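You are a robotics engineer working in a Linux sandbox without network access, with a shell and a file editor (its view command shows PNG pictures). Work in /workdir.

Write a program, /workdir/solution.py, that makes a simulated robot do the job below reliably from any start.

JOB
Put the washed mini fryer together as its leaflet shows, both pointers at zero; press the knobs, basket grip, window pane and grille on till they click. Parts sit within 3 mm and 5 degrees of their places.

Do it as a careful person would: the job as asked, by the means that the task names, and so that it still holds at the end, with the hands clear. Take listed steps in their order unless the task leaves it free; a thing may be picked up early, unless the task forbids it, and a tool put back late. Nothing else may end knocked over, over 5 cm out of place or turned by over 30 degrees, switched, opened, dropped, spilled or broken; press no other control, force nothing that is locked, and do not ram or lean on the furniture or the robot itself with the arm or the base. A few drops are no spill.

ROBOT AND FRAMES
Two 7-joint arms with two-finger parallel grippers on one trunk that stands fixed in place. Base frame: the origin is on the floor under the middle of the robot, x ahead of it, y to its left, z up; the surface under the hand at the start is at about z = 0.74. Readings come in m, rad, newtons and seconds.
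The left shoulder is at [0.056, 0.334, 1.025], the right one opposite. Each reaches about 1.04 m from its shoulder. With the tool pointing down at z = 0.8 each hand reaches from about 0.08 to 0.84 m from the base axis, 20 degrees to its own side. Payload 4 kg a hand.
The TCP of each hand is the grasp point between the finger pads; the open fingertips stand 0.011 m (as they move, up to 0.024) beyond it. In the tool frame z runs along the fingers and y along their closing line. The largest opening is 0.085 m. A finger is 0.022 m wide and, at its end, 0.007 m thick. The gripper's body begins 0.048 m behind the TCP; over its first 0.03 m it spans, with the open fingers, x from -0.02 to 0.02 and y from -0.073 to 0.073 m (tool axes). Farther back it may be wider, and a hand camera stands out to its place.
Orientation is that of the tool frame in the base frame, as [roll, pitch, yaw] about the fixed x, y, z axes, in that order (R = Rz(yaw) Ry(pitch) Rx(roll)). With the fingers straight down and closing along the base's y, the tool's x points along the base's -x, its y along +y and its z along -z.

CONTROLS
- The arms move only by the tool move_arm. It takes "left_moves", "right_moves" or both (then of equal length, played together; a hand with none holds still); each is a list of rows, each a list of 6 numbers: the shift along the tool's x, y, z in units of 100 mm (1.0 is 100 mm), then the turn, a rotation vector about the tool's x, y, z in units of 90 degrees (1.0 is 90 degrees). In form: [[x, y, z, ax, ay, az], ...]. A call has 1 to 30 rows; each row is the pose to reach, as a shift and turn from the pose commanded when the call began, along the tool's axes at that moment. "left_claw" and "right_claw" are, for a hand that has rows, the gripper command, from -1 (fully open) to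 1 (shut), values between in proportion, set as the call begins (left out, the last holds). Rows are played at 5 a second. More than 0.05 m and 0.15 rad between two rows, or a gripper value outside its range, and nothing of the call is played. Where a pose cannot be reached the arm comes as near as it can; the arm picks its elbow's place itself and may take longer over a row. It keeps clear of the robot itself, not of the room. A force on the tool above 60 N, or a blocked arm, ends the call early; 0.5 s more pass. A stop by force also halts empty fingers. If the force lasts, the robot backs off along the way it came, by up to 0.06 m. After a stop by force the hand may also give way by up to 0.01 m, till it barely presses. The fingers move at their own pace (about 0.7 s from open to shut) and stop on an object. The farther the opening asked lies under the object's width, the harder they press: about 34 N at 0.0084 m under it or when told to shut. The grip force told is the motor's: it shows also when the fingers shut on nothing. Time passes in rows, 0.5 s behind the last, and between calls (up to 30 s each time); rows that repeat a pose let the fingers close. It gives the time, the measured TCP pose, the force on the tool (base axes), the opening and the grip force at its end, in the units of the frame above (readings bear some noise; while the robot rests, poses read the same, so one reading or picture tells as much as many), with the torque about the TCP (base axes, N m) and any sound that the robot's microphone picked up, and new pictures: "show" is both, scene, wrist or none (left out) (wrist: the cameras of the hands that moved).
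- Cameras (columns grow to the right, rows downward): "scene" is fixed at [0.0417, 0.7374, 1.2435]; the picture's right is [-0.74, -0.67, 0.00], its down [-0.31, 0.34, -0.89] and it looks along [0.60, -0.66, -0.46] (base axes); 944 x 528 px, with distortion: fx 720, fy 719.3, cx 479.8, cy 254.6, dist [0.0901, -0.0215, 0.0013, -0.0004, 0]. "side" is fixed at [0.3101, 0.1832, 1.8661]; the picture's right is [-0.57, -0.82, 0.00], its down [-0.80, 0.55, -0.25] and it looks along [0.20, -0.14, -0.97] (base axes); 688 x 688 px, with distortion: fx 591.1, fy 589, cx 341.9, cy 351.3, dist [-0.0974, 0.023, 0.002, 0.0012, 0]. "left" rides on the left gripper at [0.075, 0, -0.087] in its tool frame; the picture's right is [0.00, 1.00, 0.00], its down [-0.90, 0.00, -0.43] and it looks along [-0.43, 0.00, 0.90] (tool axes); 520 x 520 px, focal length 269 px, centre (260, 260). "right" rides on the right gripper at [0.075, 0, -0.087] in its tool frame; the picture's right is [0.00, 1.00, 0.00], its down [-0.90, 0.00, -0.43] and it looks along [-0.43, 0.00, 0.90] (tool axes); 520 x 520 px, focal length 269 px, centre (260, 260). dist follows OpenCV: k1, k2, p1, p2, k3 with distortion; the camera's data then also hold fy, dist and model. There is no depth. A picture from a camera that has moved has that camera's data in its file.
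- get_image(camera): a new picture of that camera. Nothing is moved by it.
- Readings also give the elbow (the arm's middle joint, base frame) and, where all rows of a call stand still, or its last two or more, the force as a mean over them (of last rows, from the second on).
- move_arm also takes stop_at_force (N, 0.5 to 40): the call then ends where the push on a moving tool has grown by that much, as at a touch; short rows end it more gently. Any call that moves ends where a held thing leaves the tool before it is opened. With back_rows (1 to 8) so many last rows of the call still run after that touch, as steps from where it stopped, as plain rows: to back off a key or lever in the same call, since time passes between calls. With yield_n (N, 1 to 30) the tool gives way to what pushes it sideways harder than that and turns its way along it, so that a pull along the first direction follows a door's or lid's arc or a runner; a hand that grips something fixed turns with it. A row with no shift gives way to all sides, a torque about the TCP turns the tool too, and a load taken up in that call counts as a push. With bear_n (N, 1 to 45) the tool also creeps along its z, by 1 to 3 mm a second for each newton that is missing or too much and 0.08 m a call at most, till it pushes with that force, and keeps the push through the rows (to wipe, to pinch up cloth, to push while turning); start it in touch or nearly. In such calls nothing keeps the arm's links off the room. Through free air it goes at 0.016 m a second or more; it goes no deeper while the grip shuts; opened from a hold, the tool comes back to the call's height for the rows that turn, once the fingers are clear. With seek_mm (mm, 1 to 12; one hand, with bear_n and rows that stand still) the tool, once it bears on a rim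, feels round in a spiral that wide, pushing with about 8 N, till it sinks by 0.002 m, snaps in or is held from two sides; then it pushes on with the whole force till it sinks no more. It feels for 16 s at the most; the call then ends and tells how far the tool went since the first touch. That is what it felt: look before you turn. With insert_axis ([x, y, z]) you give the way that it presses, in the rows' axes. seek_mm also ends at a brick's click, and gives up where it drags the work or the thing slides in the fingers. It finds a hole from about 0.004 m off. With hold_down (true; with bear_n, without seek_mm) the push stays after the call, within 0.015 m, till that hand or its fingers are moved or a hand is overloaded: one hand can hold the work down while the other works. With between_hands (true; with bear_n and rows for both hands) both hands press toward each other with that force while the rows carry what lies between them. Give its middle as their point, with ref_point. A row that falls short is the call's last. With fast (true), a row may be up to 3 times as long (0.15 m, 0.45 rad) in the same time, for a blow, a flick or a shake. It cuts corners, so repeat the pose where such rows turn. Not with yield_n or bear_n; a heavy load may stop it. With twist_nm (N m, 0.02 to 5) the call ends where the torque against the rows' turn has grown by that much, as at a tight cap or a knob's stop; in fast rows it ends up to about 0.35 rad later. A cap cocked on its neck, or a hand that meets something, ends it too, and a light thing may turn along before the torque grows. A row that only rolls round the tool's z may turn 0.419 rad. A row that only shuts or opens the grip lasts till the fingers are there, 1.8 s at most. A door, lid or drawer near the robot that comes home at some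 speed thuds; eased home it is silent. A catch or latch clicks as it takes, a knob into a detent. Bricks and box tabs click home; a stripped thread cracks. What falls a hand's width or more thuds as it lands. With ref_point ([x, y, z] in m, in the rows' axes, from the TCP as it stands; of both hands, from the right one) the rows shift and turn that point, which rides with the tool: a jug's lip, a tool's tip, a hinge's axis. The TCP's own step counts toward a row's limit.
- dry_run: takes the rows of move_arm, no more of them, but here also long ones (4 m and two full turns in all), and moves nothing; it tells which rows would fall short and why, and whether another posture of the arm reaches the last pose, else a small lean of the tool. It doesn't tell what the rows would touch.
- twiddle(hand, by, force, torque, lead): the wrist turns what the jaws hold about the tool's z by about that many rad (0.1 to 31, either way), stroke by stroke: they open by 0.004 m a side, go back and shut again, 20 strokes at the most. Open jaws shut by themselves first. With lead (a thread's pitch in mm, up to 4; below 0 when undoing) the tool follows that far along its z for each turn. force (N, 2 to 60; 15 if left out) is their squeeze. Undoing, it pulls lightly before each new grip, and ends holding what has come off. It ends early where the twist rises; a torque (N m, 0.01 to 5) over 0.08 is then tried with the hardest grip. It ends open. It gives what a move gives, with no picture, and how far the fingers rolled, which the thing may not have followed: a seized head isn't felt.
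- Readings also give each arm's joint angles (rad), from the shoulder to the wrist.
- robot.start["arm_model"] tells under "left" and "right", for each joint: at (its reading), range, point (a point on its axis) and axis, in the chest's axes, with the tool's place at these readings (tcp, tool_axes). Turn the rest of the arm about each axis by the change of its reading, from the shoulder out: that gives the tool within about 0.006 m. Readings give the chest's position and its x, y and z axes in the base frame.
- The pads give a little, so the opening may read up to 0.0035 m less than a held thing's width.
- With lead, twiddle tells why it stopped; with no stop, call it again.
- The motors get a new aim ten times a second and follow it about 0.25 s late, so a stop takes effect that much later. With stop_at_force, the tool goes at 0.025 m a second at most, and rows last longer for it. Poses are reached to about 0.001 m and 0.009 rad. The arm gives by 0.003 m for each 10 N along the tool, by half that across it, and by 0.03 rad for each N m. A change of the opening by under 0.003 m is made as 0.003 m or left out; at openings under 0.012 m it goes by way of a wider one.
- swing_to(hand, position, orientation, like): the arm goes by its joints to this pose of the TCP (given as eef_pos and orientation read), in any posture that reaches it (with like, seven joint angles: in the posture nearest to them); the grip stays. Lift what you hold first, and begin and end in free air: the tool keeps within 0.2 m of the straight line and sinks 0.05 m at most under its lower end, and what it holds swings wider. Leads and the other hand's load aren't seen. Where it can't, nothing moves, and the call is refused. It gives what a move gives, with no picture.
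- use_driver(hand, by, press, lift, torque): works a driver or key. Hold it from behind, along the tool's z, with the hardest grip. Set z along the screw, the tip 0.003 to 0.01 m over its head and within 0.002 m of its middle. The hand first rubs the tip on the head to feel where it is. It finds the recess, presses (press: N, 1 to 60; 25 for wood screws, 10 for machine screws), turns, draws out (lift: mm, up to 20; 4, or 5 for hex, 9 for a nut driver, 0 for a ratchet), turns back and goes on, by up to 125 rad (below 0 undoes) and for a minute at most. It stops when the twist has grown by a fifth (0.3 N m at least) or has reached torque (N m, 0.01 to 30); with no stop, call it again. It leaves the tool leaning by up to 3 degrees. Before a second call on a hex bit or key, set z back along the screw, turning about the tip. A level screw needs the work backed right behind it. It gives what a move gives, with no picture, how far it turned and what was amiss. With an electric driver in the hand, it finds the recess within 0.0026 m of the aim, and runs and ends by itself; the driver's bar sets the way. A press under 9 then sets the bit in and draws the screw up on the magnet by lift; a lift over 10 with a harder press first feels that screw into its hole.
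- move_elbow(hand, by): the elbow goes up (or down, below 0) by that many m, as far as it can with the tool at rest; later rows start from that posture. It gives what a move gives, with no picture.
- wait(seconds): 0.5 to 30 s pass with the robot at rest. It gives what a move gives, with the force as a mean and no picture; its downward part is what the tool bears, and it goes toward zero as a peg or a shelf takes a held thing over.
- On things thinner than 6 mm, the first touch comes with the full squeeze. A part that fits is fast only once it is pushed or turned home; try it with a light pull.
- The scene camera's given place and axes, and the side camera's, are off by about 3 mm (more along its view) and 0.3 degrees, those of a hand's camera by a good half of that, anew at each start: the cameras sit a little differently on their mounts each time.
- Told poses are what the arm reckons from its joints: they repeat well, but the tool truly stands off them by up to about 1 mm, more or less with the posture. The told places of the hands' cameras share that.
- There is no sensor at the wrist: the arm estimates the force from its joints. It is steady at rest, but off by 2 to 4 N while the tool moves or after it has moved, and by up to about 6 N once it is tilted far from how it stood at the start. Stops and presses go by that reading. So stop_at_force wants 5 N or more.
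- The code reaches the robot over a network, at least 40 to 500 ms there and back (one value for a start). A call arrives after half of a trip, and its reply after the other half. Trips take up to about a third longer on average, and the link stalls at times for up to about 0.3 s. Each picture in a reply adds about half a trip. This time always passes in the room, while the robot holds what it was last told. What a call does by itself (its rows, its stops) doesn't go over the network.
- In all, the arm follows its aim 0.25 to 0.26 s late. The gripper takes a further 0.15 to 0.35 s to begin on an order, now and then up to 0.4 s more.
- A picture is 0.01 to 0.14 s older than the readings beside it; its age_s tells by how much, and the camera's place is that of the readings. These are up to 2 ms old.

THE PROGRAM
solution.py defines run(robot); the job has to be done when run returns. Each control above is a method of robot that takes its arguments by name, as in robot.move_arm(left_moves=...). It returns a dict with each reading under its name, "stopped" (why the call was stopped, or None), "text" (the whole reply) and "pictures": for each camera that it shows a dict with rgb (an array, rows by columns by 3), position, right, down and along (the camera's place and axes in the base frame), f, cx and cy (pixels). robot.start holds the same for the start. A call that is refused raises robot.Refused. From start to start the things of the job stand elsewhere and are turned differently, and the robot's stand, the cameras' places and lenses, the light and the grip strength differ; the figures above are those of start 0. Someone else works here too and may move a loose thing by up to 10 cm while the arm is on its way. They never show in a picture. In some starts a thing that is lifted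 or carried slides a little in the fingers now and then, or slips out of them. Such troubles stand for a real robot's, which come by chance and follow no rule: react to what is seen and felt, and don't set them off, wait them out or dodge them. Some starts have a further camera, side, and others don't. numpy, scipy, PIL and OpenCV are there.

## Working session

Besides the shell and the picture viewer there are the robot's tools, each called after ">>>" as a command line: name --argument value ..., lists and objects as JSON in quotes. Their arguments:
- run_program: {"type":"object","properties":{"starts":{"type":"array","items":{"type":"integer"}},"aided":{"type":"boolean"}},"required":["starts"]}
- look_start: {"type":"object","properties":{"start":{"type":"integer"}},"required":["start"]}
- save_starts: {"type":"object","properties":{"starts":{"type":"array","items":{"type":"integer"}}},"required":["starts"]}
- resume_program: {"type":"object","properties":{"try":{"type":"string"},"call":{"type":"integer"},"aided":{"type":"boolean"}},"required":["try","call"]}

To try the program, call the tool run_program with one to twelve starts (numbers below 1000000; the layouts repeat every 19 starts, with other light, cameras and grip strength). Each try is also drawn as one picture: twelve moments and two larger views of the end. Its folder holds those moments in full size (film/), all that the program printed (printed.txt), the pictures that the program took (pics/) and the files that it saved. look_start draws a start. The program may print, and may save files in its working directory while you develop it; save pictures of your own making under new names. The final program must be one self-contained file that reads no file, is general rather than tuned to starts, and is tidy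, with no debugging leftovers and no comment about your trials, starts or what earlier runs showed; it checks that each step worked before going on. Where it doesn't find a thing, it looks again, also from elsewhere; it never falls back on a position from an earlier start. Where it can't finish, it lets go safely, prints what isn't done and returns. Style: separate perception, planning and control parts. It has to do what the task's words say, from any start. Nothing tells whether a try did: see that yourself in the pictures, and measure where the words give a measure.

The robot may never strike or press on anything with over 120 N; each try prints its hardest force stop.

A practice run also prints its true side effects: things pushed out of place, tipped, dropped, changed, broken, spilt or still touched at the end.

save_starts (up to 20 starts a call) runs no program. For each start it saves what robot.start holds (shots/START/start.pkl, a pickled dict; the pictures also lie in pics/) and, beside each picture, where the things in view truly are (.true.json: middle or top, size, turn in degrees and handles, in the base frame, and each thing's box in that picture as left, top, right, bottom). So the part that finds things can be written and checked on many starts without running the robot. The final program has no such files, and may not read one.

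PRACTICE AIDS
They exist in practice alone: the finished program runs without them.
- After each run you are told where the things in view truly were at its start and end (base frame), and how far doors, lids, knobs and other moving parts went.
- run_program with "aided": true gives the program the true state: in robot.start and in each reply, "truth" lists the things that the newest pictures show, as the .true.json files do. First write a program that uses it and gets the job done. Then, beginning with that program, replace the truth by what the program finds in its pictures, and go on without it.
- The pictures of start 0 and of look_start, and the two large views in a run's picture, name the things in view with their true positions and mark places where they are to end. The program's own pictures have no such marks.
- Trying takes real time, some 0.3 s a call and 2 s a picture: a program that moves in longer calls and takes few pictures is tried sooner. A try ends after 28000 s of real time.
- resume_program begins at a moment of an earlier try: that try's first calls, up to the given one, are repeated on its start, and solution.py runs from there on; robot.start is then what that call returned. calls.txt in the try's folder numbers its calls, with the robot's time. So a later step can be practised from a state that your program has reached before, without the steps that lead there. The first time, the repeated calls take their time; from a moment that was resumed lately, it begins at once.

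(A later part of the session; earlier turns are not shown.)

```bash
cd /workdir; wc -l src/*; cat dev/mk.sh; cat dev/sum.sh; cat dev/h_top.py; ls runs | tail -12
```

```text
   137 src/00_geometry.py
   240 src/10_parts.py
   146 src/15_shapes.py
    68 src/16_models.py
   233 src/20_perception.py
   236 src/22_finding.py
   420 src/30_planning.py
   105 src/40_control.py
   574 src/50_job.py
    64 src/90_dev.py
  2223 total
#!/bin/bash
cd /workdir/src
ALL="00_geometry.py 10_parts.py 15_shapes.py 16_models.py 20_perception.py 22_finding.py 30_planning.py 40_control.py 50_job.py"
case $1 in
 dev) cat $ALL 90_dev.py $2 > ../solution.py;;
 final) cat $ALL > ../solution.py;;
 lib) cat $ALL > ../dev/lib.py;;
esac
#!/bin/bash
# one short report for each of the last N runs
for d in $(ls -d /workdir/runs/* | tail -${1:-1}); do echo "## $(basename $d) $(tail -1 $d/log.txt) calls $(wc -l < $d/calls.txt) elbow $(grep -o 'E-0\.[0-9]*' $d/log.txt | sort | tail -1) | $(tail -1 $d/printed.txt | cut -c1-80)"
awk '/^=====/{p=$2" "$3} /SETBACK|Traceback|Error|NOTE|CHANGED/{print "   ",n,p,$0} /^[0-9]/{n=$1} /STOP/ && !/touch/{print "   ",p,$1,$3,substr($0,index($0,"STOP"),110)} /HEARD/ && !/snap/{print "   ",p,$1,$3,substr($0,index($0,"HEARD"))} /seek_mm/{print "   ",p,$1,"seek"} /<press<fit/ && /lower/{print "   ",p,$1,"fingertip press"}' $d/log.txt | sed 's/ cpu//;s/  */ /g' | cut -c1-170 | head -${2:-12}; done
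import os
SEED=int(os.getcwd().split('start')[-1]); RNG=np.random.default_rng(SEED+1000)
W={'heating unit':.25,'temperature knob':.35,'timer knob':.3,'basket':.25,'basket grip':.4,'cover':.25,'window pane':.8}
DROP={k:1 for k,w in W.items() if RNG.random()<w}; DROP.update({'grease filter pad':2,'charcoal filter pad':2,'grille':1}); say('NOTE drops',DROP)
_convey=Assembly.convey
def convey(s,pose,via=(),sag=0.0):
    h=s.hold; name=h.part.name
    if sys._getframe(1).f_code.co_name=='insert' and DROP.get(name,0)>0:
        DROP[name]-=1; n=h.hands[0]; side=np.sign(h.part.pose[1,3]-pose[1,3]); flat=h.part.kind.flat
        off=np.array([RNG.normal(0,.004),side*(RNG.normal(0,.003) if RNG.random()<(.5 if flat else .2) else RNG.uniform(0,.09 if flat else .13)),0.004])
        _convey(s,frame(off)@pose,via)
        t=s.driver.aims[n]; v=RNG.normal(0,4 if flat else 1,3); s.driver.move({n:[swung(t,t[:3,3],v)]})
        say('NOTE DROP',name,np.round(off*1e3),np.round(v))
        s.driver.grip([n],min(h.grasp.width+0.012,WIDEST)); s.driver.call('wait',seconds=0.5); s.driver.move({n:[raised(s.driver.aims[n],0.05 if not flat else .02)]}); s.driver.grip([n],0)
        s.check_grip()
    if sys._getframe(1).f_code.co_name=='insert' and name=='timer knob' and SEED%2:
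        TW.append(1)
    return _convey(s,pose,via,sag)
TW=[]
_release=Assembly.release
def release(s):
    if TW and s.hold.part.name=='timer knob' and s.hold.part.clicked:
        TW.clear(); n=s.hold.hands[0]; p=s.hold.part.pose; a=RNG.choice([-4,4,8]); say('NOTE TWIST',a); s.shift(s.hold.at(p@level(0,0,0,a)))
    _release(s)
Assembly.convey=convey; Assembly.release=release
020_start53
020_start54
020_start55
020_start57
022_start68
022_start69
022_start70
022_start71
022_start72
022_start73
022_start74
022_start75
```

```bash
cd /workdir; cat src/00_geometry.py src/10_parts.py src/15_shapes.py src/16_models.py
```

```text
"""Put the mini fryer together, part by part, in the order of its leaflet.

The parts are found in the hand cameras' pictures by fitting models of their edges.  Each is
gripped, checked in the fingers, lowered onto its seat by touch, pressed where it has to click
and then looked at again.  Lengths are in metres, except in the tables of the parts, which are
in millimetres; angles are in degrees.
"""
from dataclasses import dataclass, field, replace
from itertools import islice, product

import cv2
import numpy as np
from scipy import ndimage
from scipy.spatial.transform import Rotation

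# ======================================================================================
# Geometry
# ======================================================================================

MM = 0.001
TABLE = 0.74
UP = np.array([0.0, 0.0, 1.0])
DOWN = np.diag([-1.0, 1.0, -1.0])       # fingers down, the camera on the robot's side


def turn(vector):
    """Rotation matrix of a rotation vector given in degrees."""
    return Rotation.from_rotvec(vector, degrees=True).as_matrix()


def unit(vector):
    return vector / np.linalg.norm(vector)


def frame(position=(0, 0, 0), rotation=np.eye(3)):
    pose = np.eye(4)
    pose[:3, :3], pose[:3, 3] = rotation, position
    return pose


def level(x, y, z, yaw=0.0):
    return frame((x, y, z), turn(UP * yaw))


def inverse(pose):
    return frame(-pose[:3, :3].T @ pose[:3, 3], pose[:3, :3].T)


def carry(pose, points):
    return np.asarray(points) @ pose[:3, :3].T + pose[:3, 3]


def raised(pose, height):
    return frame(UP * height) @ pose


def swung(pose, point, vector):
    """The pose turned about a point by a rotation vector."""
    return frame(point, turn(vector)) @ frame(-point) @ pose


def yaw_of(pose):
    return np.degrees(np.arctan2(pose[1, 0], pose[0, 0]))


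def tilt_of(pose):
    return np.degrees(np.arccos(np.clip(pose[2, 2], -1, 1)))


def wrapped(angle, period=360.0):
    return (angle + period / 2) % period - period / 2


def apart(first, second):
    """Distance and angle between two poses."""
    step = inverse(first) @ second
    return np.linalg.norm(step[:3, 3]), np.degrees(Rotation.from_matrix(step[:3, :3]).magnitude())


def between(first, second, share):
    step = inverse(first) @ second
    vector = Rotation.from_matrix(step[:3, :3]).as_rotvec(degrees=True)
    return first @ frame(step[:3, 3] * share, turn(vector * share))


def tool_axes(spin, lean=(0.0, 0.0)):
    """Axes of a tool spun about the vertical, its fingers leaning out along the vector `lean`."""
    return turn((lean[1], -lean[0], 0.0)) @ turn(UP * spin) @ DOWN


def spin_and_lean(pose):
    """The reverse of tool_axes."""
    along = pose[:3, 2]
    out = np.linalg.norm(along[:2])
    lean = along[:2] / max(out, 1e-9) * np.degrees(np.arctan2(out, -along[2]))
    return yaw_of(turn((-lean[1], lean[0], 0.0)) @ pose[:3, :3] @ DOWN), lean


# ======================================================================================
# The gripper
# ======================================================================================

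HANDS = ('left', 'right')
WIDEST = 0.085
FINGER_HALF_WIDTH = 0.011
FINGER_THICKNESS = 0.007
CAMERA_PLACE = np.array([0.075, 0.0, -0.0872])
CAMERA_AXES = turn((0, -25.5, 0)) @ np.array([[0.0, -1, 0], [1, 0, 0], [0, 0, 1]])


def finger_reach(gap):
    """How far the fingertips stand beyond the TCP; they swing forward as they shut."""
    return np.sqrt(0.0568 ** 2 - (0.03706 - (WIDEST - gap) / 2) ** 2) - 0.03203


def finger_points(gap):
    """Points on the slim ends of the fingers, in the tool's frame."""
    return np.array([(x, side * (gap / 2 + out), finger_reach(gap) - back)
                     for x in (-FINGER_HALF_WIDTH, 0, FINGER_HALF_WIDTH) for side in (-1, 1)
                     for out in (0, FINGER_THICKNESS) for back in (0, 0.012, 0.024)])


def body_points(gap):
    """Points on the knuckles, the palm, the camera and the wrist, in the tool's frame."""
    tip, half = finger_reach(gap), gap / 2
    knuckles = [(x, side * y, z) for x in (-0.014, 0.014) for side in (-1, 1) for y, z in (
        (half + 0.016, tip - 0.038), (half + 0.031, tip - 0.050), (0.061 + half / 5, -0.064), (0.068, -0.088))]
    palm = list(product((-0.02, 0.02), (-0.02, 0.02), (-0.05,)))
    fittings = list(product((-0.07, 0.06, 0.10), (-0.025, 0, 0.025), (-0.08, -0.125)))
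    wrist = [(radius * np.cos(a), radius * np.sin(a), z) for a in np.radians(range(0, 360, 45))
             for radius, z in ((0.04, -0.08), (0.045, -0.12), (0.05, -0.17), (0.05, -0.24), (0.05, -0.33))]
    return np.array(knuckles + palm + fittings + wrist + [(0.10, 0, -0.16)])


def hand_points(gap):
    return np.vstack([finger_points(gap), body_points(gap)])


# ======================================================================================
# The parts
# ======================================================================================
# A part's frame lies in the middle of its underside and is turned as in the finished fryer,
# whose basket grip points along -x.

@dataclass(frozen=True)
class Grasp:
    tools: tuple            # the tool's pose in the part's frame; two of them for both hands
    width: float
    opening: float
    cost: float
    seats: bool             # the fingers leave room to set the part onto its seat


def pinches(places, width, opening, spins, rolls=(0,), slants=(0,), cost=0.0, seats=True):
    """Grasps whose fingertips come down to `places`, rolled about and slanted along their closing line."""
    grasps = []
    for spin, roll, slant in product(spins, sorted({s * r for r in rolls for s in (1, -1)}),
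                                     sorted({s * r for r in slants for s in (1, -1)})):
        axes = tool_axes(spin) @ turn((slant, roll, 0))
        back = UP * FINGER_HALF_WIDTH * abs(np.sin(np.radians(roll))) - axes[:, 2] * finger_reach(width * MM)
        tools = tuple(frame(np.array(place) * MM + back, axes) for place in places)
        grasps.append(Grasp(tools, width * MM, opening * MM, cost + abs(roll) + 2 * abs(slant), seats))
    return grasps


X, Y, Z = (1, 0, 0), (0, 1, 0), (0, 0, 1)


def flat_jaws(width, z, thickness):
    """The pinching lines of a flat part: across it, in the middle or near an end, and through its long edges."""
    return (*(((0, y, z), X, width) for y in (0, -15, 15, -30, 30)), *(((x, 0, z), Z, thickness) for x in (5 - width / 2, width / 2 - 5)))


@dataclass(frozen=True)
class Kind:
    boxes: tuple            # (x, y, length, breadth, bottom, top) of the blocks that enclose it
    grasps: tuple = ()
    period: float = 360.0   # it looks and fits the same after this turn
    entry: float = 0.0      # the height over its seat from which it has to come straight down
    slack: float = 2.5      # held this near to its seat's height, it is in
    press: tuple = ()       # (x, y, z, opening) for the fingertips, if it has to click
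    perch: float = 0.0      # it may lie on a rack of about this height
    peek: tuple = (0, 0)    # held this far aside, it doesn't hide its seat from the camera
    jaws: tuple = ()        # (place, direction, width) of the lines along which it can be pinched however it lies
    sag: float = 0.0        # held in one hand, its far side hangs this much lower
    two_faced: bool = False     # it is the same upside down
    sunken: bool = False        # its seat is down in a well, where its height and tilt are hard to see

    @property
    def height(self):
        return max(box[5] for box in self.boxes) * MM

    @property
    def flat(self):
        return self.height < 0.015

    @property
    def corners(self):
        return np.array([(x + a * length / 2, y + b * breadth / 2, z) for x, y, length, breadth, *ends in self.boxes
                         for a in (-1, 1) for b in (-1, 1) for z in ends]) * MM

    @property
    def middle(self):
        return (self.corners.min(axis=0) + self.corners.max(axis=0)) / 2

    def resting(self, tilt=(0, 0, 0)):
        """The pose in which it lies on the origin when it is tipped by a rotation vector."""
        rotation = turn(tilt)
        return frame(-np.append(rotation[:2] @ self.middle, (self.corners @ rotation[2]).min()), rotation)

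    @property
    def underside(self):
        """Points all over the bottoms of the blocks."""
        return np.array([(x + a, y + b, bottom) for x, y, length, breadth, bottom, _ in self.boxes
                         for a in np.linspace(-length / 2, length / 2, 2 + int(length) // 30)
                         for b in np.linspace(-breadth / 2, breadth / 2, 2 + int(breadth) // 30)]) * MM


ACROSS_X, ACROSS_Y = (90, 270), (180, 0)
PAD = Kind(
    boxes=((0, 0, 38, 82, 0, 7),), period=180, entry=16, slack=4.5, perch=12, two_faced=True, sunken=True,
    jaws=flat_jaws(38, 3.5, 7),
    grasps=(*pinches([(0, 0, 1.2)], 38, 52, ACROSS_X, (0, 5), (0, 3, 6)),
            *pinches([(0, 0, 2.6)], 38, 52, ACROSS_X, (0, 5), (3,), cost=4),
            *pinches([(0, 0, -2.5)], 82, 85, ACROSS_Y, (10, 15, 20, 25, 30), seats=False),
            *pinches([(0, 0, 0.8)], 82, 85, ACROSS_Y, (0, 5, 10, 15, 20, 25), cost=30, seats=False)))
KINDS = {
    'leaflet': Kind(boxes=tuple((7 * i, 0, 193 - 14 * i, 420, 0, 28 + 24 * i) for i in range(11))),
    'housing': Kind(boxes=((0, 0, 180, 150, 0, 120), (0, 0, 90, 178, 80, 108), (116, 0, 56, 88, 0, 75),
                           (-108, 0, 36, 38, 90, 127))),
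    'pan': Kind(
        boxes=((0, 0, 188, 158, 0, 92),), period=180, entry=96, slack=14, sag=85,
        jaws=tuple(jaw for side in (-1, 1) for jaw in (((0, 73.5 * side, 79), Y, 11), ((88.5 * side, 0, 79), X, 11))),
        grasps=(*pinches([(0, 73.5, 71), (0, -73.5, 71)], 11, 30, ACROSS_Y, (10, 15, 20, 25, 30, 35, 40)),
                *pinches([(0, 73.5, 77), (0, -73.5, 77)], 11, 26, ACROSS_Y, (10, 15, 20, 25, 30), cost=12))),
    'heater': Kind(
        boxes=((81.5, 0, 52, 112, 89, 128), (82, 0, 8, 64, 128, 137), (79, 0, 36, 80, 0, 89), (-53, 0, 110, 106, 0, 9),
               (16, 0, 28, 70, 0, 7), (40, 0, 32, 28, 0, 93)), entry=86, slack=3.5,
        jaws=(*(((81, y, 108), X, 52) for y in (0, -40, 40)), *(((79, y, 14), X, 35.5) for y in (0, -25, 25))),
        grasps=pinches([(82, 0, 99)], 52, 75, ACROSS_X, (0, 10, 16, 22, 28, 34))),
    'knob': Kind(
        boxes=((0, 0, 27, 11, 0, 17), (0, 0, 11, 27, 0, 17)), entry=10, slack=3.5, press=(2, 0, 16, 0),
        jaws=tuple(((0, 0, 8), turn(UP * angle)[0], 26) for angle in range(0, 180, 15)),
        grasps=(*pinches([(0, 0, 2.2)], 25.5, 42, ACROSS_Y, (0, 10, 16, 22, 28, 34)),
                *pinches([(0, 0, 2.2)], 25.5, 42, (160, 200, 140, 220, 125, 235, 55, 305), (0, 10, 16, 22, 28, 34), cost=6),
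                *pinches([(0, 0, 4.5)], 25.5, 38, (125, 150, 180, 210, 235), (0, 12), (8,), seats=False))),
    'basket': Kind(
        boxes=((25, 0, 128, 114, 0, 59), (-64, 0, 50, 26, 50, 81), (-77.5, 0, 13, 12, 81, 93)), entry=76,
        jaws=(((-77.5, 0, 88), X, 13), ((-77.7, 0, 76), Y, 27), ((25, -55, 50), Y, 3), ((25, 55, 50), Y, 3), ((86, 0, 50), X, 3)),
        grasps=pinches([(-77.5, 0, 82.7)], 13, 32, ACROSS_X, (0, 6, 12))),
    'grip': Kind(
        boxes=((0, 0, 104, 23, 0, 18),), entry=13, slack=3.5, press=(40, 0, 18, 0), peek=(30, 35),
        jaws=(((40, 0, 9), Y, 22), ((40, 0, 9), Z, 17), ((-15, 0, 10), Y, 20)),
        grasps=pinches([(40, 0, 3)], 22, 42, ACROSS_Y, (0, 8, 14, 20, 26, 32))),
    'cover': Kind(
        boxes=((0, 0, 188, 158, 0, 21), (0, 0, 13, 80, 21, 54), *((51.5, y, 46, 32, 21, 36) for y in (-29, 29))), entry=30,
        jaws=(((0, 0, 45), X, 13),),
        grasps=pinches([(0, 0, 38)], 13, 32, ACROSS_X, (0, 8, 14, 20, 26))),
    'pane': Kind(
        boxes=((0, 0, 50, 100, 0, 13),), period=180, entry=8, press=(0, 0, 12.5, 33),
        jaws=flat_jaws(50, 8, 10.5),
        grasps=pinches([(0, 0, 6)], 50, 66, ACROSS_X, (0, 6, 12), (0, 3))),
    'pale pad': PAD,
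    'dark pad': PAD,
    'grille': Kind(
        boxes=((0, 0, 52, 96, 0, 11),), period=180, entry=11, slack=4, press=(0, 0, 11, 33),
        jaws=flat_jaws(52, 5.5, 11),
        grasps=(*pinches([(0, 0, 2.5)], 52, 68, ACROSS_X, (0, 6, 12, 18)),
                *pinches([(0, 0, 4)], 52, 68, ACROSS_X, (0, 6, 12), (4,)))),
}


@dataclass(eq=False)
class Part:
    name: str
    kind_name: str
    host: 'Part' = None     # the part that it is fitted to
    place: tuple = (0, 0, 0)    # its seat in the host's frame
    pose: np.ndarray = None
    last: np.ndarray = None     # where it was before its pose got lost
    fitted: bool = False
    clicked: bool = False
    shunned: tuple = ()     # the tool's poses at which taking it has failed

    @property
    def kind(self):
        return KINDS[self.kind_name]

    @property
    def seat(self):
        return self.host.pose @ frame(np.array(self.place) * MM)

    @property
    def middle(self):
        return carry(self.pose, self.kind.middle)

    @property
    def corners(self):
        return carry(self.pose, self.kind.corners)

    @property
    def on_fryer(self):
        return self.corners[:, 2].min() > TABLE + 0.025

    @property
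    def upset(self):
        return tilt_of(self.pose) > 10

    @property
    def steady(self):
        """Whether it lies on the table on one of its broad sides."""
        sides = 180 if self.kind.flat else 90
        return abs(wrapped(tilt_of(self.pose), sides)) < 7 and self.corners[:, 2].min() < TABLE + 0.004

    def settle(self):
        """Take it to lie flat on the table, the right way up or upside down, if it very nearly does."""
        top = self.pose[:3, 2]
        if abs(wrapped(tilt_of(self.pose), 180)) < (4 if self.upset else 2) and self.corners[:, 2].min() < TABLE + 0.0025:
            self.pose = swung(self.pose, self.middle, np.degrees(np.cross(top, UP * np.sign(top[2]))))
            self.pose = raised(self.pose, TABLE - self.corners[:, 2].min())

    def aversion(self, tool):
        """What it costs to try a grasp that is like some that have failed."""
        return 40 * sum(np.all(np.less(apart(tool, other), (0.008, 12))) for other in self.shunned)

    def lose(self):
        if self.pose is not None:
            self.last, self.pose = self.middle, None

    def distances(self, points):
        """How far each point lies outside its blocks; less than zero within them."""
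        boxes, local = np.array(self.kind.boxes) * MM, carry(inverse(self.pose), points)[:, None]
        out = np.dstack([abs(local[..., :2] - boxes[:, :2]) - boxes[:, 2:4] / 2,
                         np.maximum(boxes[:, 4] - local[..., 2], local[..., 2] - boxes[:, 5])])
        return (np.linalg.norm(np.maximum(out, 0), axis=2) + np.minimum(out.max(axis=2), 0)).min(axis=1)

    def alike(self, pose):
        """The poses in which it looks and fits as in this one."""
        return [pose @ level(0, 0, 0, yaw) for yaw in np.arange(0, 360, self.kind.period)]

    def turned_like(self, pose, model):
        return min(self.alike(pose), key=lambda other: apart(other, model)[1])

    def seats(self):
        return self.alike(self.seat)

    def nearest_seat(self):
        return self.turned_like(self.seat, self.pose)

    def is_seated(self):
        error = inverse(self.nearest_seat()) @ self.pose
        distance, angle = apart(np.eye(4), error)
        if self.clicked:
            return distance < 0.015
        if self.kind.sunken:
            return abs(error[:2, 3]).max() < 0.002 and distance < 0.006 and angle < 8.5
        return distance < 0.003 and angle < 4


def fryer_parts():
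    """The housing and what is fitted to it, in the order of the leaflet's steps."""
    housing = Part('housing', 'housing', fitted=True)
    pan = Part('oil pan', 'pan', housing, (0, 0, 31))
    heater = Part('heating unit', 'heater', pan, (41.6, 0, 9))
    basket = Part('basket', 'basket', pan, (-34, 0, 18))
    cover = Part('cover', 'cover', pan, (0, 0, 85))
    return [housing, pan, heater,
            Part('temperature knob', 'knob', heater, (82.1, -28, 128)),
            Part('timer knob', 'knob', heater, (82.1, 28, 128)),
            basket,
            Part('basket grip', 'grip', basket, (-117.3, 0, 82)),
            cover,
            Part('window pane', 'pane', cover, (-48.2, 0, 18)),
            Part('grease filter pad', 'pale pad', cover, (51.5, 0, 22)),
            Part('charcoal filter pad', 'dark pad', cover, (51.5, 0, 29)),
            Part('grille', 'grille', cover, (51.5, 0, 28))]


# ======================================================================================
# Perception: what the parts look like
# ======================================================================================

DARK, ANY, LIGHT = -1, 0, 1


@dataclass(frozen=True)
class Block:
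    """An upright block with rounded corners; one without height is a mark on a face."""
    x: float
    y: float
    length: float
    breadth: float
    radius: float
    bottom: float
    top: float
    tone: int = DARK        # how it stands out from what lies round it; None if it only blanks its part's edges
    flare: float = 0.0      # how much farther out its sides stand at the bottom
    wall: float = 0.0       # the width of its rim, if it is open at the top
    hole: int = None        # how the opening stands out from the rim, if it does
    crease: int = None      # how the top stands out from the sides, if it does
    taper: float = 0.0      # by what share its breadth grows from one end to the other
    bevel: float = 0.0      # how far its upper and lower edges are broken
    weight = 1.0

    def ring(self, z, out=0.0):
        """The corners of its outline, anticlockwise."""
        radius = max(self.radius + out, 0.01)
        reach = np.array([self.length, self.breadth]) / 2 + out - radius
        arc = np.linspace(0, 90, 2 + min(int(self.radius / 1.5), 5))
        x, y = np.transpose([reach * signs + radius * np.array([np.cos(a), np.sin(a)])
                             for quarter, signs in enumerate(((1, 1), (-1, 1), (-1, -1), (1, -1)))
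                             for a in np.radians(90 * quarter + arc)])
        return np.column_stack([self.x + x, self.y + y * (1 + self.taper * x / self.length), np.full(len(x), z)]) * MM

    def edges(self):
        """Start, end, the normals of the two faces that meet there and its tone as outline and as crease."""
        top, inner = self.ring(self.top, -self.bevel), self.ring(self.top, -self.wall)
        rings = [self.ring(self.bottom, self.flare - self.bevel)] if self.top > self.bottom else []
        rings += [self.ring(self.bottom + self.bevel, self.flare), self.ring(self.top - self.bevel), top] if self.bevel else [top]
        runs = np.roll(top, -1, axis=0) - top
        real = np.flatnonzero(np.linalg.norm(runs, axis=1) > 1e-7)
        for this, following in zip(real, np.roll(real, -1)):
            end = (this + 1) % len(top)
            below = -UP if len(rings) > 1 else 0 * UP
            for lower, upper in zip(rings, rings[1:]):
                side, beside = (unit(np.cross(runs[index], upper[index] - lower[index])) for index in (this, following))
                yield lower[this], lower[end], side, below, self.tone, None
                yield lower[end], upper[end], side, beside, self.tone, None
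                below = side
            yield top[this], top[end], UP, below, self.tone, self.crease
            if self.hole is not None:
                yield inner[this], inner[end], UP, 0 * UP, self.hole, None

    def span(self, starts, eye, inset):
        """The shares of their way between which lines from `starts` to `eye` run inside it."""
        around = np.array([(np.cos(a), np.sin(a), 0) for a in np.radians(range(0, 360, 45))])
        normals = np.vstack([around, UP, -UP])
        reach = np.array([self.length, self.breadth, 0]) / 2 - self.radius
        limits = np.append(abs(around) @ reach + self.radius + self.flare / 2 - inset,
                           (self.top - self.bottom + inset, 0)) * MM
        slopes = (eye - starts) @ normals.T
        shares = (limits - starts @ normals.T) / np.where(abs(slopes) < 1e-9, 1e-9, slopes)
        return (np.where(slopes <= -1e-9, shares, 0).max(axis=1), np.where(slopes > -1e-9, shares, 1).min(axis=1))

    def hides(self, points, eye):
        """Which of the points, given in its part's frame, it hides from the eye."""
        origin = np.array([self.x, self.y, self.bottom]) * MM
        starts, eye = points - origin, eye - origin
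        enter, leave = self.span(starts, eye, 0.0)
        hidden = (leave - enter) * np.linalg.norm(eye - starts, axis=1) > 1.5 * MM
        if self.wall:
            first, last = self.span(starts, eye, self.wall)
            hidden &= (first > enter + 0.002) | (last < leave - 0.002)
        return hidden


@dataclass(frozen=True)
class Stroke:
    """A line that is seen from the side `normal`, with a face of the given tone on its left."""
    corners: tuple
    normal: tuple
    tone: int
    weight = 1.0

    def edges(self):
        corners = np.array(self.corners) * MM
        for start, end in zip(corners, corners[1:]):
            yield start, end, np.array(self.normal), 0 * UP, self.tone, None


@dataclass(frozen=True)
class Tube:
    """A bent tube of bare metal."""
    corners: tuple
    thickness: float
    weight = 0.35           # its edges come and go with the light

    def edges(self):
        corners = np.array(self.corners) * MM
        for start, end in zip(corners, corners[1:]):
            along = unit(end - start)
            faces = [turn(along * angle) @ unit(np.cross(along, (1, 2, 3))) for angle in range(0, 361, 60)]
            for first, second in zip(faces, faces[1:]):
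                out = unit(first + second) * self.thickness / 2 * MM
                yield start + out, end + out, first, second, ANY, None


class Shape:
    """A thing's blocks and points along their edges, of which the share `sure` shows in any light."""

    def __init__(self, *pieces, spacing, sure=0.8, matt=False):
        self.sure = sure
        self.matt = matt        # its blocks don't stand out from each other
        self.solids = {index: piece for index, piece in enumerate(pieces)
                       if isinstance(piece, Block) and piece.top > piece.bottom}
        rows = []
        for owner, piece in enumerate(pieces):
            for start, end, first, second, tone, crease in piece.edges():
                length = np.linalg.norm(end - start) / MM
                count = 0 if tone is None else int(np.ceil(length / spacing - 0.02))
                rows += [(start + (step + 0.5) / count * (end - start), (end - start) / length / MM, first, second, tone,
                          crease is not None, crease or ANY, piece.weight * length / count / spacing, owner)
                         for step in range(count)]
        (self.points, self.tangents, self.first, self.second, self.tones, self.creased, self.crease_tones,
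         self.weights, self.owners) = map(np.array, zip(*rows))
        self.radius = np.percentile(np.linalg.norm(self.points[:, :2], axis=1), 80)

    def facing(self, eye):
        """The edge points that show to an eye: their numbers, tangents (inside on the left) and tones."""
        sight = eye - self.points
        first, second = (np.einsum('ij,ij->i', normals, sight) > 0 for normals in (self.first, self.second))
        shown = np.flatnonzero((first != second) | first & self.creased)
        tones = np.where(first & second, self.crease_tones, self.tones)
        return shown, self.tangents[shown] * np.where(first[shown], 1, -1)[:, None], tones[shown]

    def hides(self, points, eye, owners=None):
        hidden = np.zeros(len(points), bool)
        for index, block in self.solids.items():
            if block.tone is not None or owners is not None:
                hidden |= block.hides(points, eye) & (owners != index)
            if self.matt and owners is not None:
                hidden |= block.hides(points, 2 * points - eye) & (owners != index) & np.isin(owners, list(self.solids))
        return hidden

FINGER_PADS = Shape(*(
    Stroke([(x, side * y, z) for x, y, z in corners[::side]], np.multiply(normal, (1, side, 1)), tone)
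    for side in (1, -1) for corners, normal, tone in (
        (((11, 43.8, 5.4), (11, 43.8, -26.05), (11, 48.9, -26.05), (11, 48.9, -4.6)), (1, 0, 0), LIGHT),
        (((11, 48.9, 7.4), (11, 43, 7.4)), (1, 0, 0), DARK),
        (((6, 42.5, 11.4), (-7, 42.5, 11.4)), (0, -1, 0), DARK),
        (((-11, 42.5, 7.4), (-11, 42.5, -24)), (0, -1, 0), DARK))), spacing=1.5)


def mark(x, y, length, breadth, radius, z, tone):
    return Block(x, y, length, breadth, radius, z, z, tone)


def mark_below(*measures):
    block = mark(*measures)
    ring = block.ring(block.top)[::-1] / MM
    return Stroke((*ring, ring[0]), (0, 0, -1), block.tone)


ELEMENT = ((54, 10.8, 89.3), (27, 10.8, 89.3), (27, 10.8, 3.2), (1.2, 50.1, 3.2), (-105.2, 50.1, 3.2), (-105.2, 18.1, 3.2),
           (-18, 18.1, 3.2))
SHAPES = {
    'leaflet': Shape(
        Stroke(((61, 210, 265), (-96.6, 210, 4.2), (-96.6, -210, 4.2), (61, -210, 265)), (-0.86, 0, 0.52), LIGHT), spacing=6),
    'housing': Shape(
        Block(-0.9, 0, 178.9, 149, 21.6, 10, 119.2, LIGHT, wall=2.8, hole=DARK), Block(-0.9, 0, 179.1, 151.4, 22, 0, 10),
        Block(122, 0, 43.8, 88.8, 6, 0, 72.8, wall=2), Block(94, 0, 12, 88, 0, 0, 73, None),
        Block(-107.7, 0, 34, 39.9, 0, 100, 118.2), *(Block(-0.9, side * 81.8, 78.5, 14, 3, 81.7, 95.7) for side in (-1, 1)),
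        spacing=4, sure=0.65),
    'cover': Shape(
        Block(0, 0, 185.8, 156.1, 25.3, 4, 20, ANY, flare=-0.8, crease=LIGHT), mark(-48, 0, 37.5, 87.4, 4, 21.3, DARK),
        Block(0, 0, 13, 82.2, 2.5, 46.1, 51), Block(51.9, 0, 45.4, 89.5, 0, 21.7, 36.2, wall=3),
        *(Block(51.9 + side * 23, 0, 8, 26, 0, 21, 39, None) for side in (-1, 1)), spacing=3, sure=0.73),
    'pan': Shape(
        Block(0, 0, 187.2, 157.3, 25.9, 89.7, 91.7, wall=9.9, hole=DARK), Block(0, 0, 168.6, 138.8, 16, 0, 89.7, flare=2.9, wall=2),
        spacing=4, sure=0.66),
    'heater': Shape(
        Block(81.1, 0, 51.9, 111.8, 9.2, 89.1, 127.1, bevel=1.9), Block(79.2, 0, 35.4, 79.2, 3.3, 0, 89.1),
        mark(81.1, 0, 46.5, 106.7, 0, 127.1, LIGHT), mark(97.2, 0, 6.4, 6.4, 3.2, 127.1, DARK),
        *(mark(x, 0, 10.2, 108.4, 0, 8, LIGHT) for x in (-88.5, -23.2)),
        *(Tube([(x, side * y, z) for x, y, z in ELEMENT], 4) for side in (-1, 1)), spacing=3, sure=0.6, matt=True),
    'basket': Shape(
        mark(24.6, 0, 125.5, 111.5, 14.9, 56, LIGHT), mark(24.6, 0, 122.3, 108.3, 13.3, 56, DARK),
        Block(-77.7, 0, 22.8, 27.1, 0, 71, 81.6, ANY, crease=ANY), Block(-77.6, 0, 12.4, 11.6, 0, 81.6, 92.1, ANY, crease=ANY),
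        *(mark(-53, side * 9.9, 26, 1.75, 0, 78.1, LIGHT) for side in (-1, 1)), spacing=3, sure=0.76),
    'pane': Shape(Block(0, 0, 49.75, 99.8, 11.4, 4.9, 11, wall=8.9, hole=LIGHT), Block(0, 0, 37, 87, 4, 0, 5, None, wall=1.5),
                  mark_below(0, 0, 31.7, 81.4, 1, 10.5, LIGHT), spacing=2),
    'grille': Shape(
        Block(0, 0, 49.5, 94.6, 2, 0, 10.2, ANY, crease=LIGHT),
        mark_below(0, 0, 51.4, 95.2, 3, 0, LIGHT), mark_below(0, 0, 48, 92.1, 1, 0, DARK),
        *(mark(7.74 * row, side * (16.7 - 6.7 * (row % 2) + 13.4 * slot), 3.6, 9.9, 1.4, 11.3, DARK)
          for row in range(-2, 3) for side in (-1, 1) for slot in range(2 + row % 2)), spacing=2.5, sure=0.75),
    'grip': Shape(
        Block(39.8, 0, 23.9, 22.3, 6.8, 0.7, 19, bevel=2), Block(-6.45, 0, 90, 19.8, 9.3, 2.5, 18.25, taper=-0.3, bevel=2.5),
        mark(13.6, 0, 15.7, 9.8, 0, 18.8, LIGHT), spacing=2, matt=True),
    'dark pad': Shape(Block(0, 0, 37.6, 81.65, 1, 1.4, 6.3), spacing=2),
    'pale pad': Shape(Block(0, 0, 37.9, 81.75, 1, 1.2, 6.5, ANY, crease=LIGHT), spacing=2),
    'knob': Shape(
        Block(-0.15, 0, 28, 28, 14, 0.3, 1.8), Block(-0.15, 0, 24, 24, 12, 1.8, 15.9, flare=0.5),
        mark(-6.8, 0, 13.9, 2.8, 0, 17.3, LIGHT), mark_below(0, 0, 6.2, 6.2, 3.1, 0, DARK),
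        Stroke([(-13.3, y, z) for y, z in ((1.8, 2.5), (-1.8, 2.5), (-1.8, 17.5), (1.8, 17.5), (1.8, 2.5))], (-1, 0, 0), LIGHT),
        spacing=1.2, sure=0.8, matt=True),
}
SHADES = {'pale pad': (0.75, np.inf), 'dark pad': (0, 0.7)}
# The dark pad shows no edges against the dark walls of the cover's well.
WELL_WALLS = Shape(*(Block(51.9 + x, side * y, length, breadth, 0, 21, 45) for side in (-1, 1)
                     for x, y, length, breadth in ((0, 42.5, 47, 7), (-20.5, 29, 7, 35), (20.5, 29, 7, 35))), spacing=50)
```

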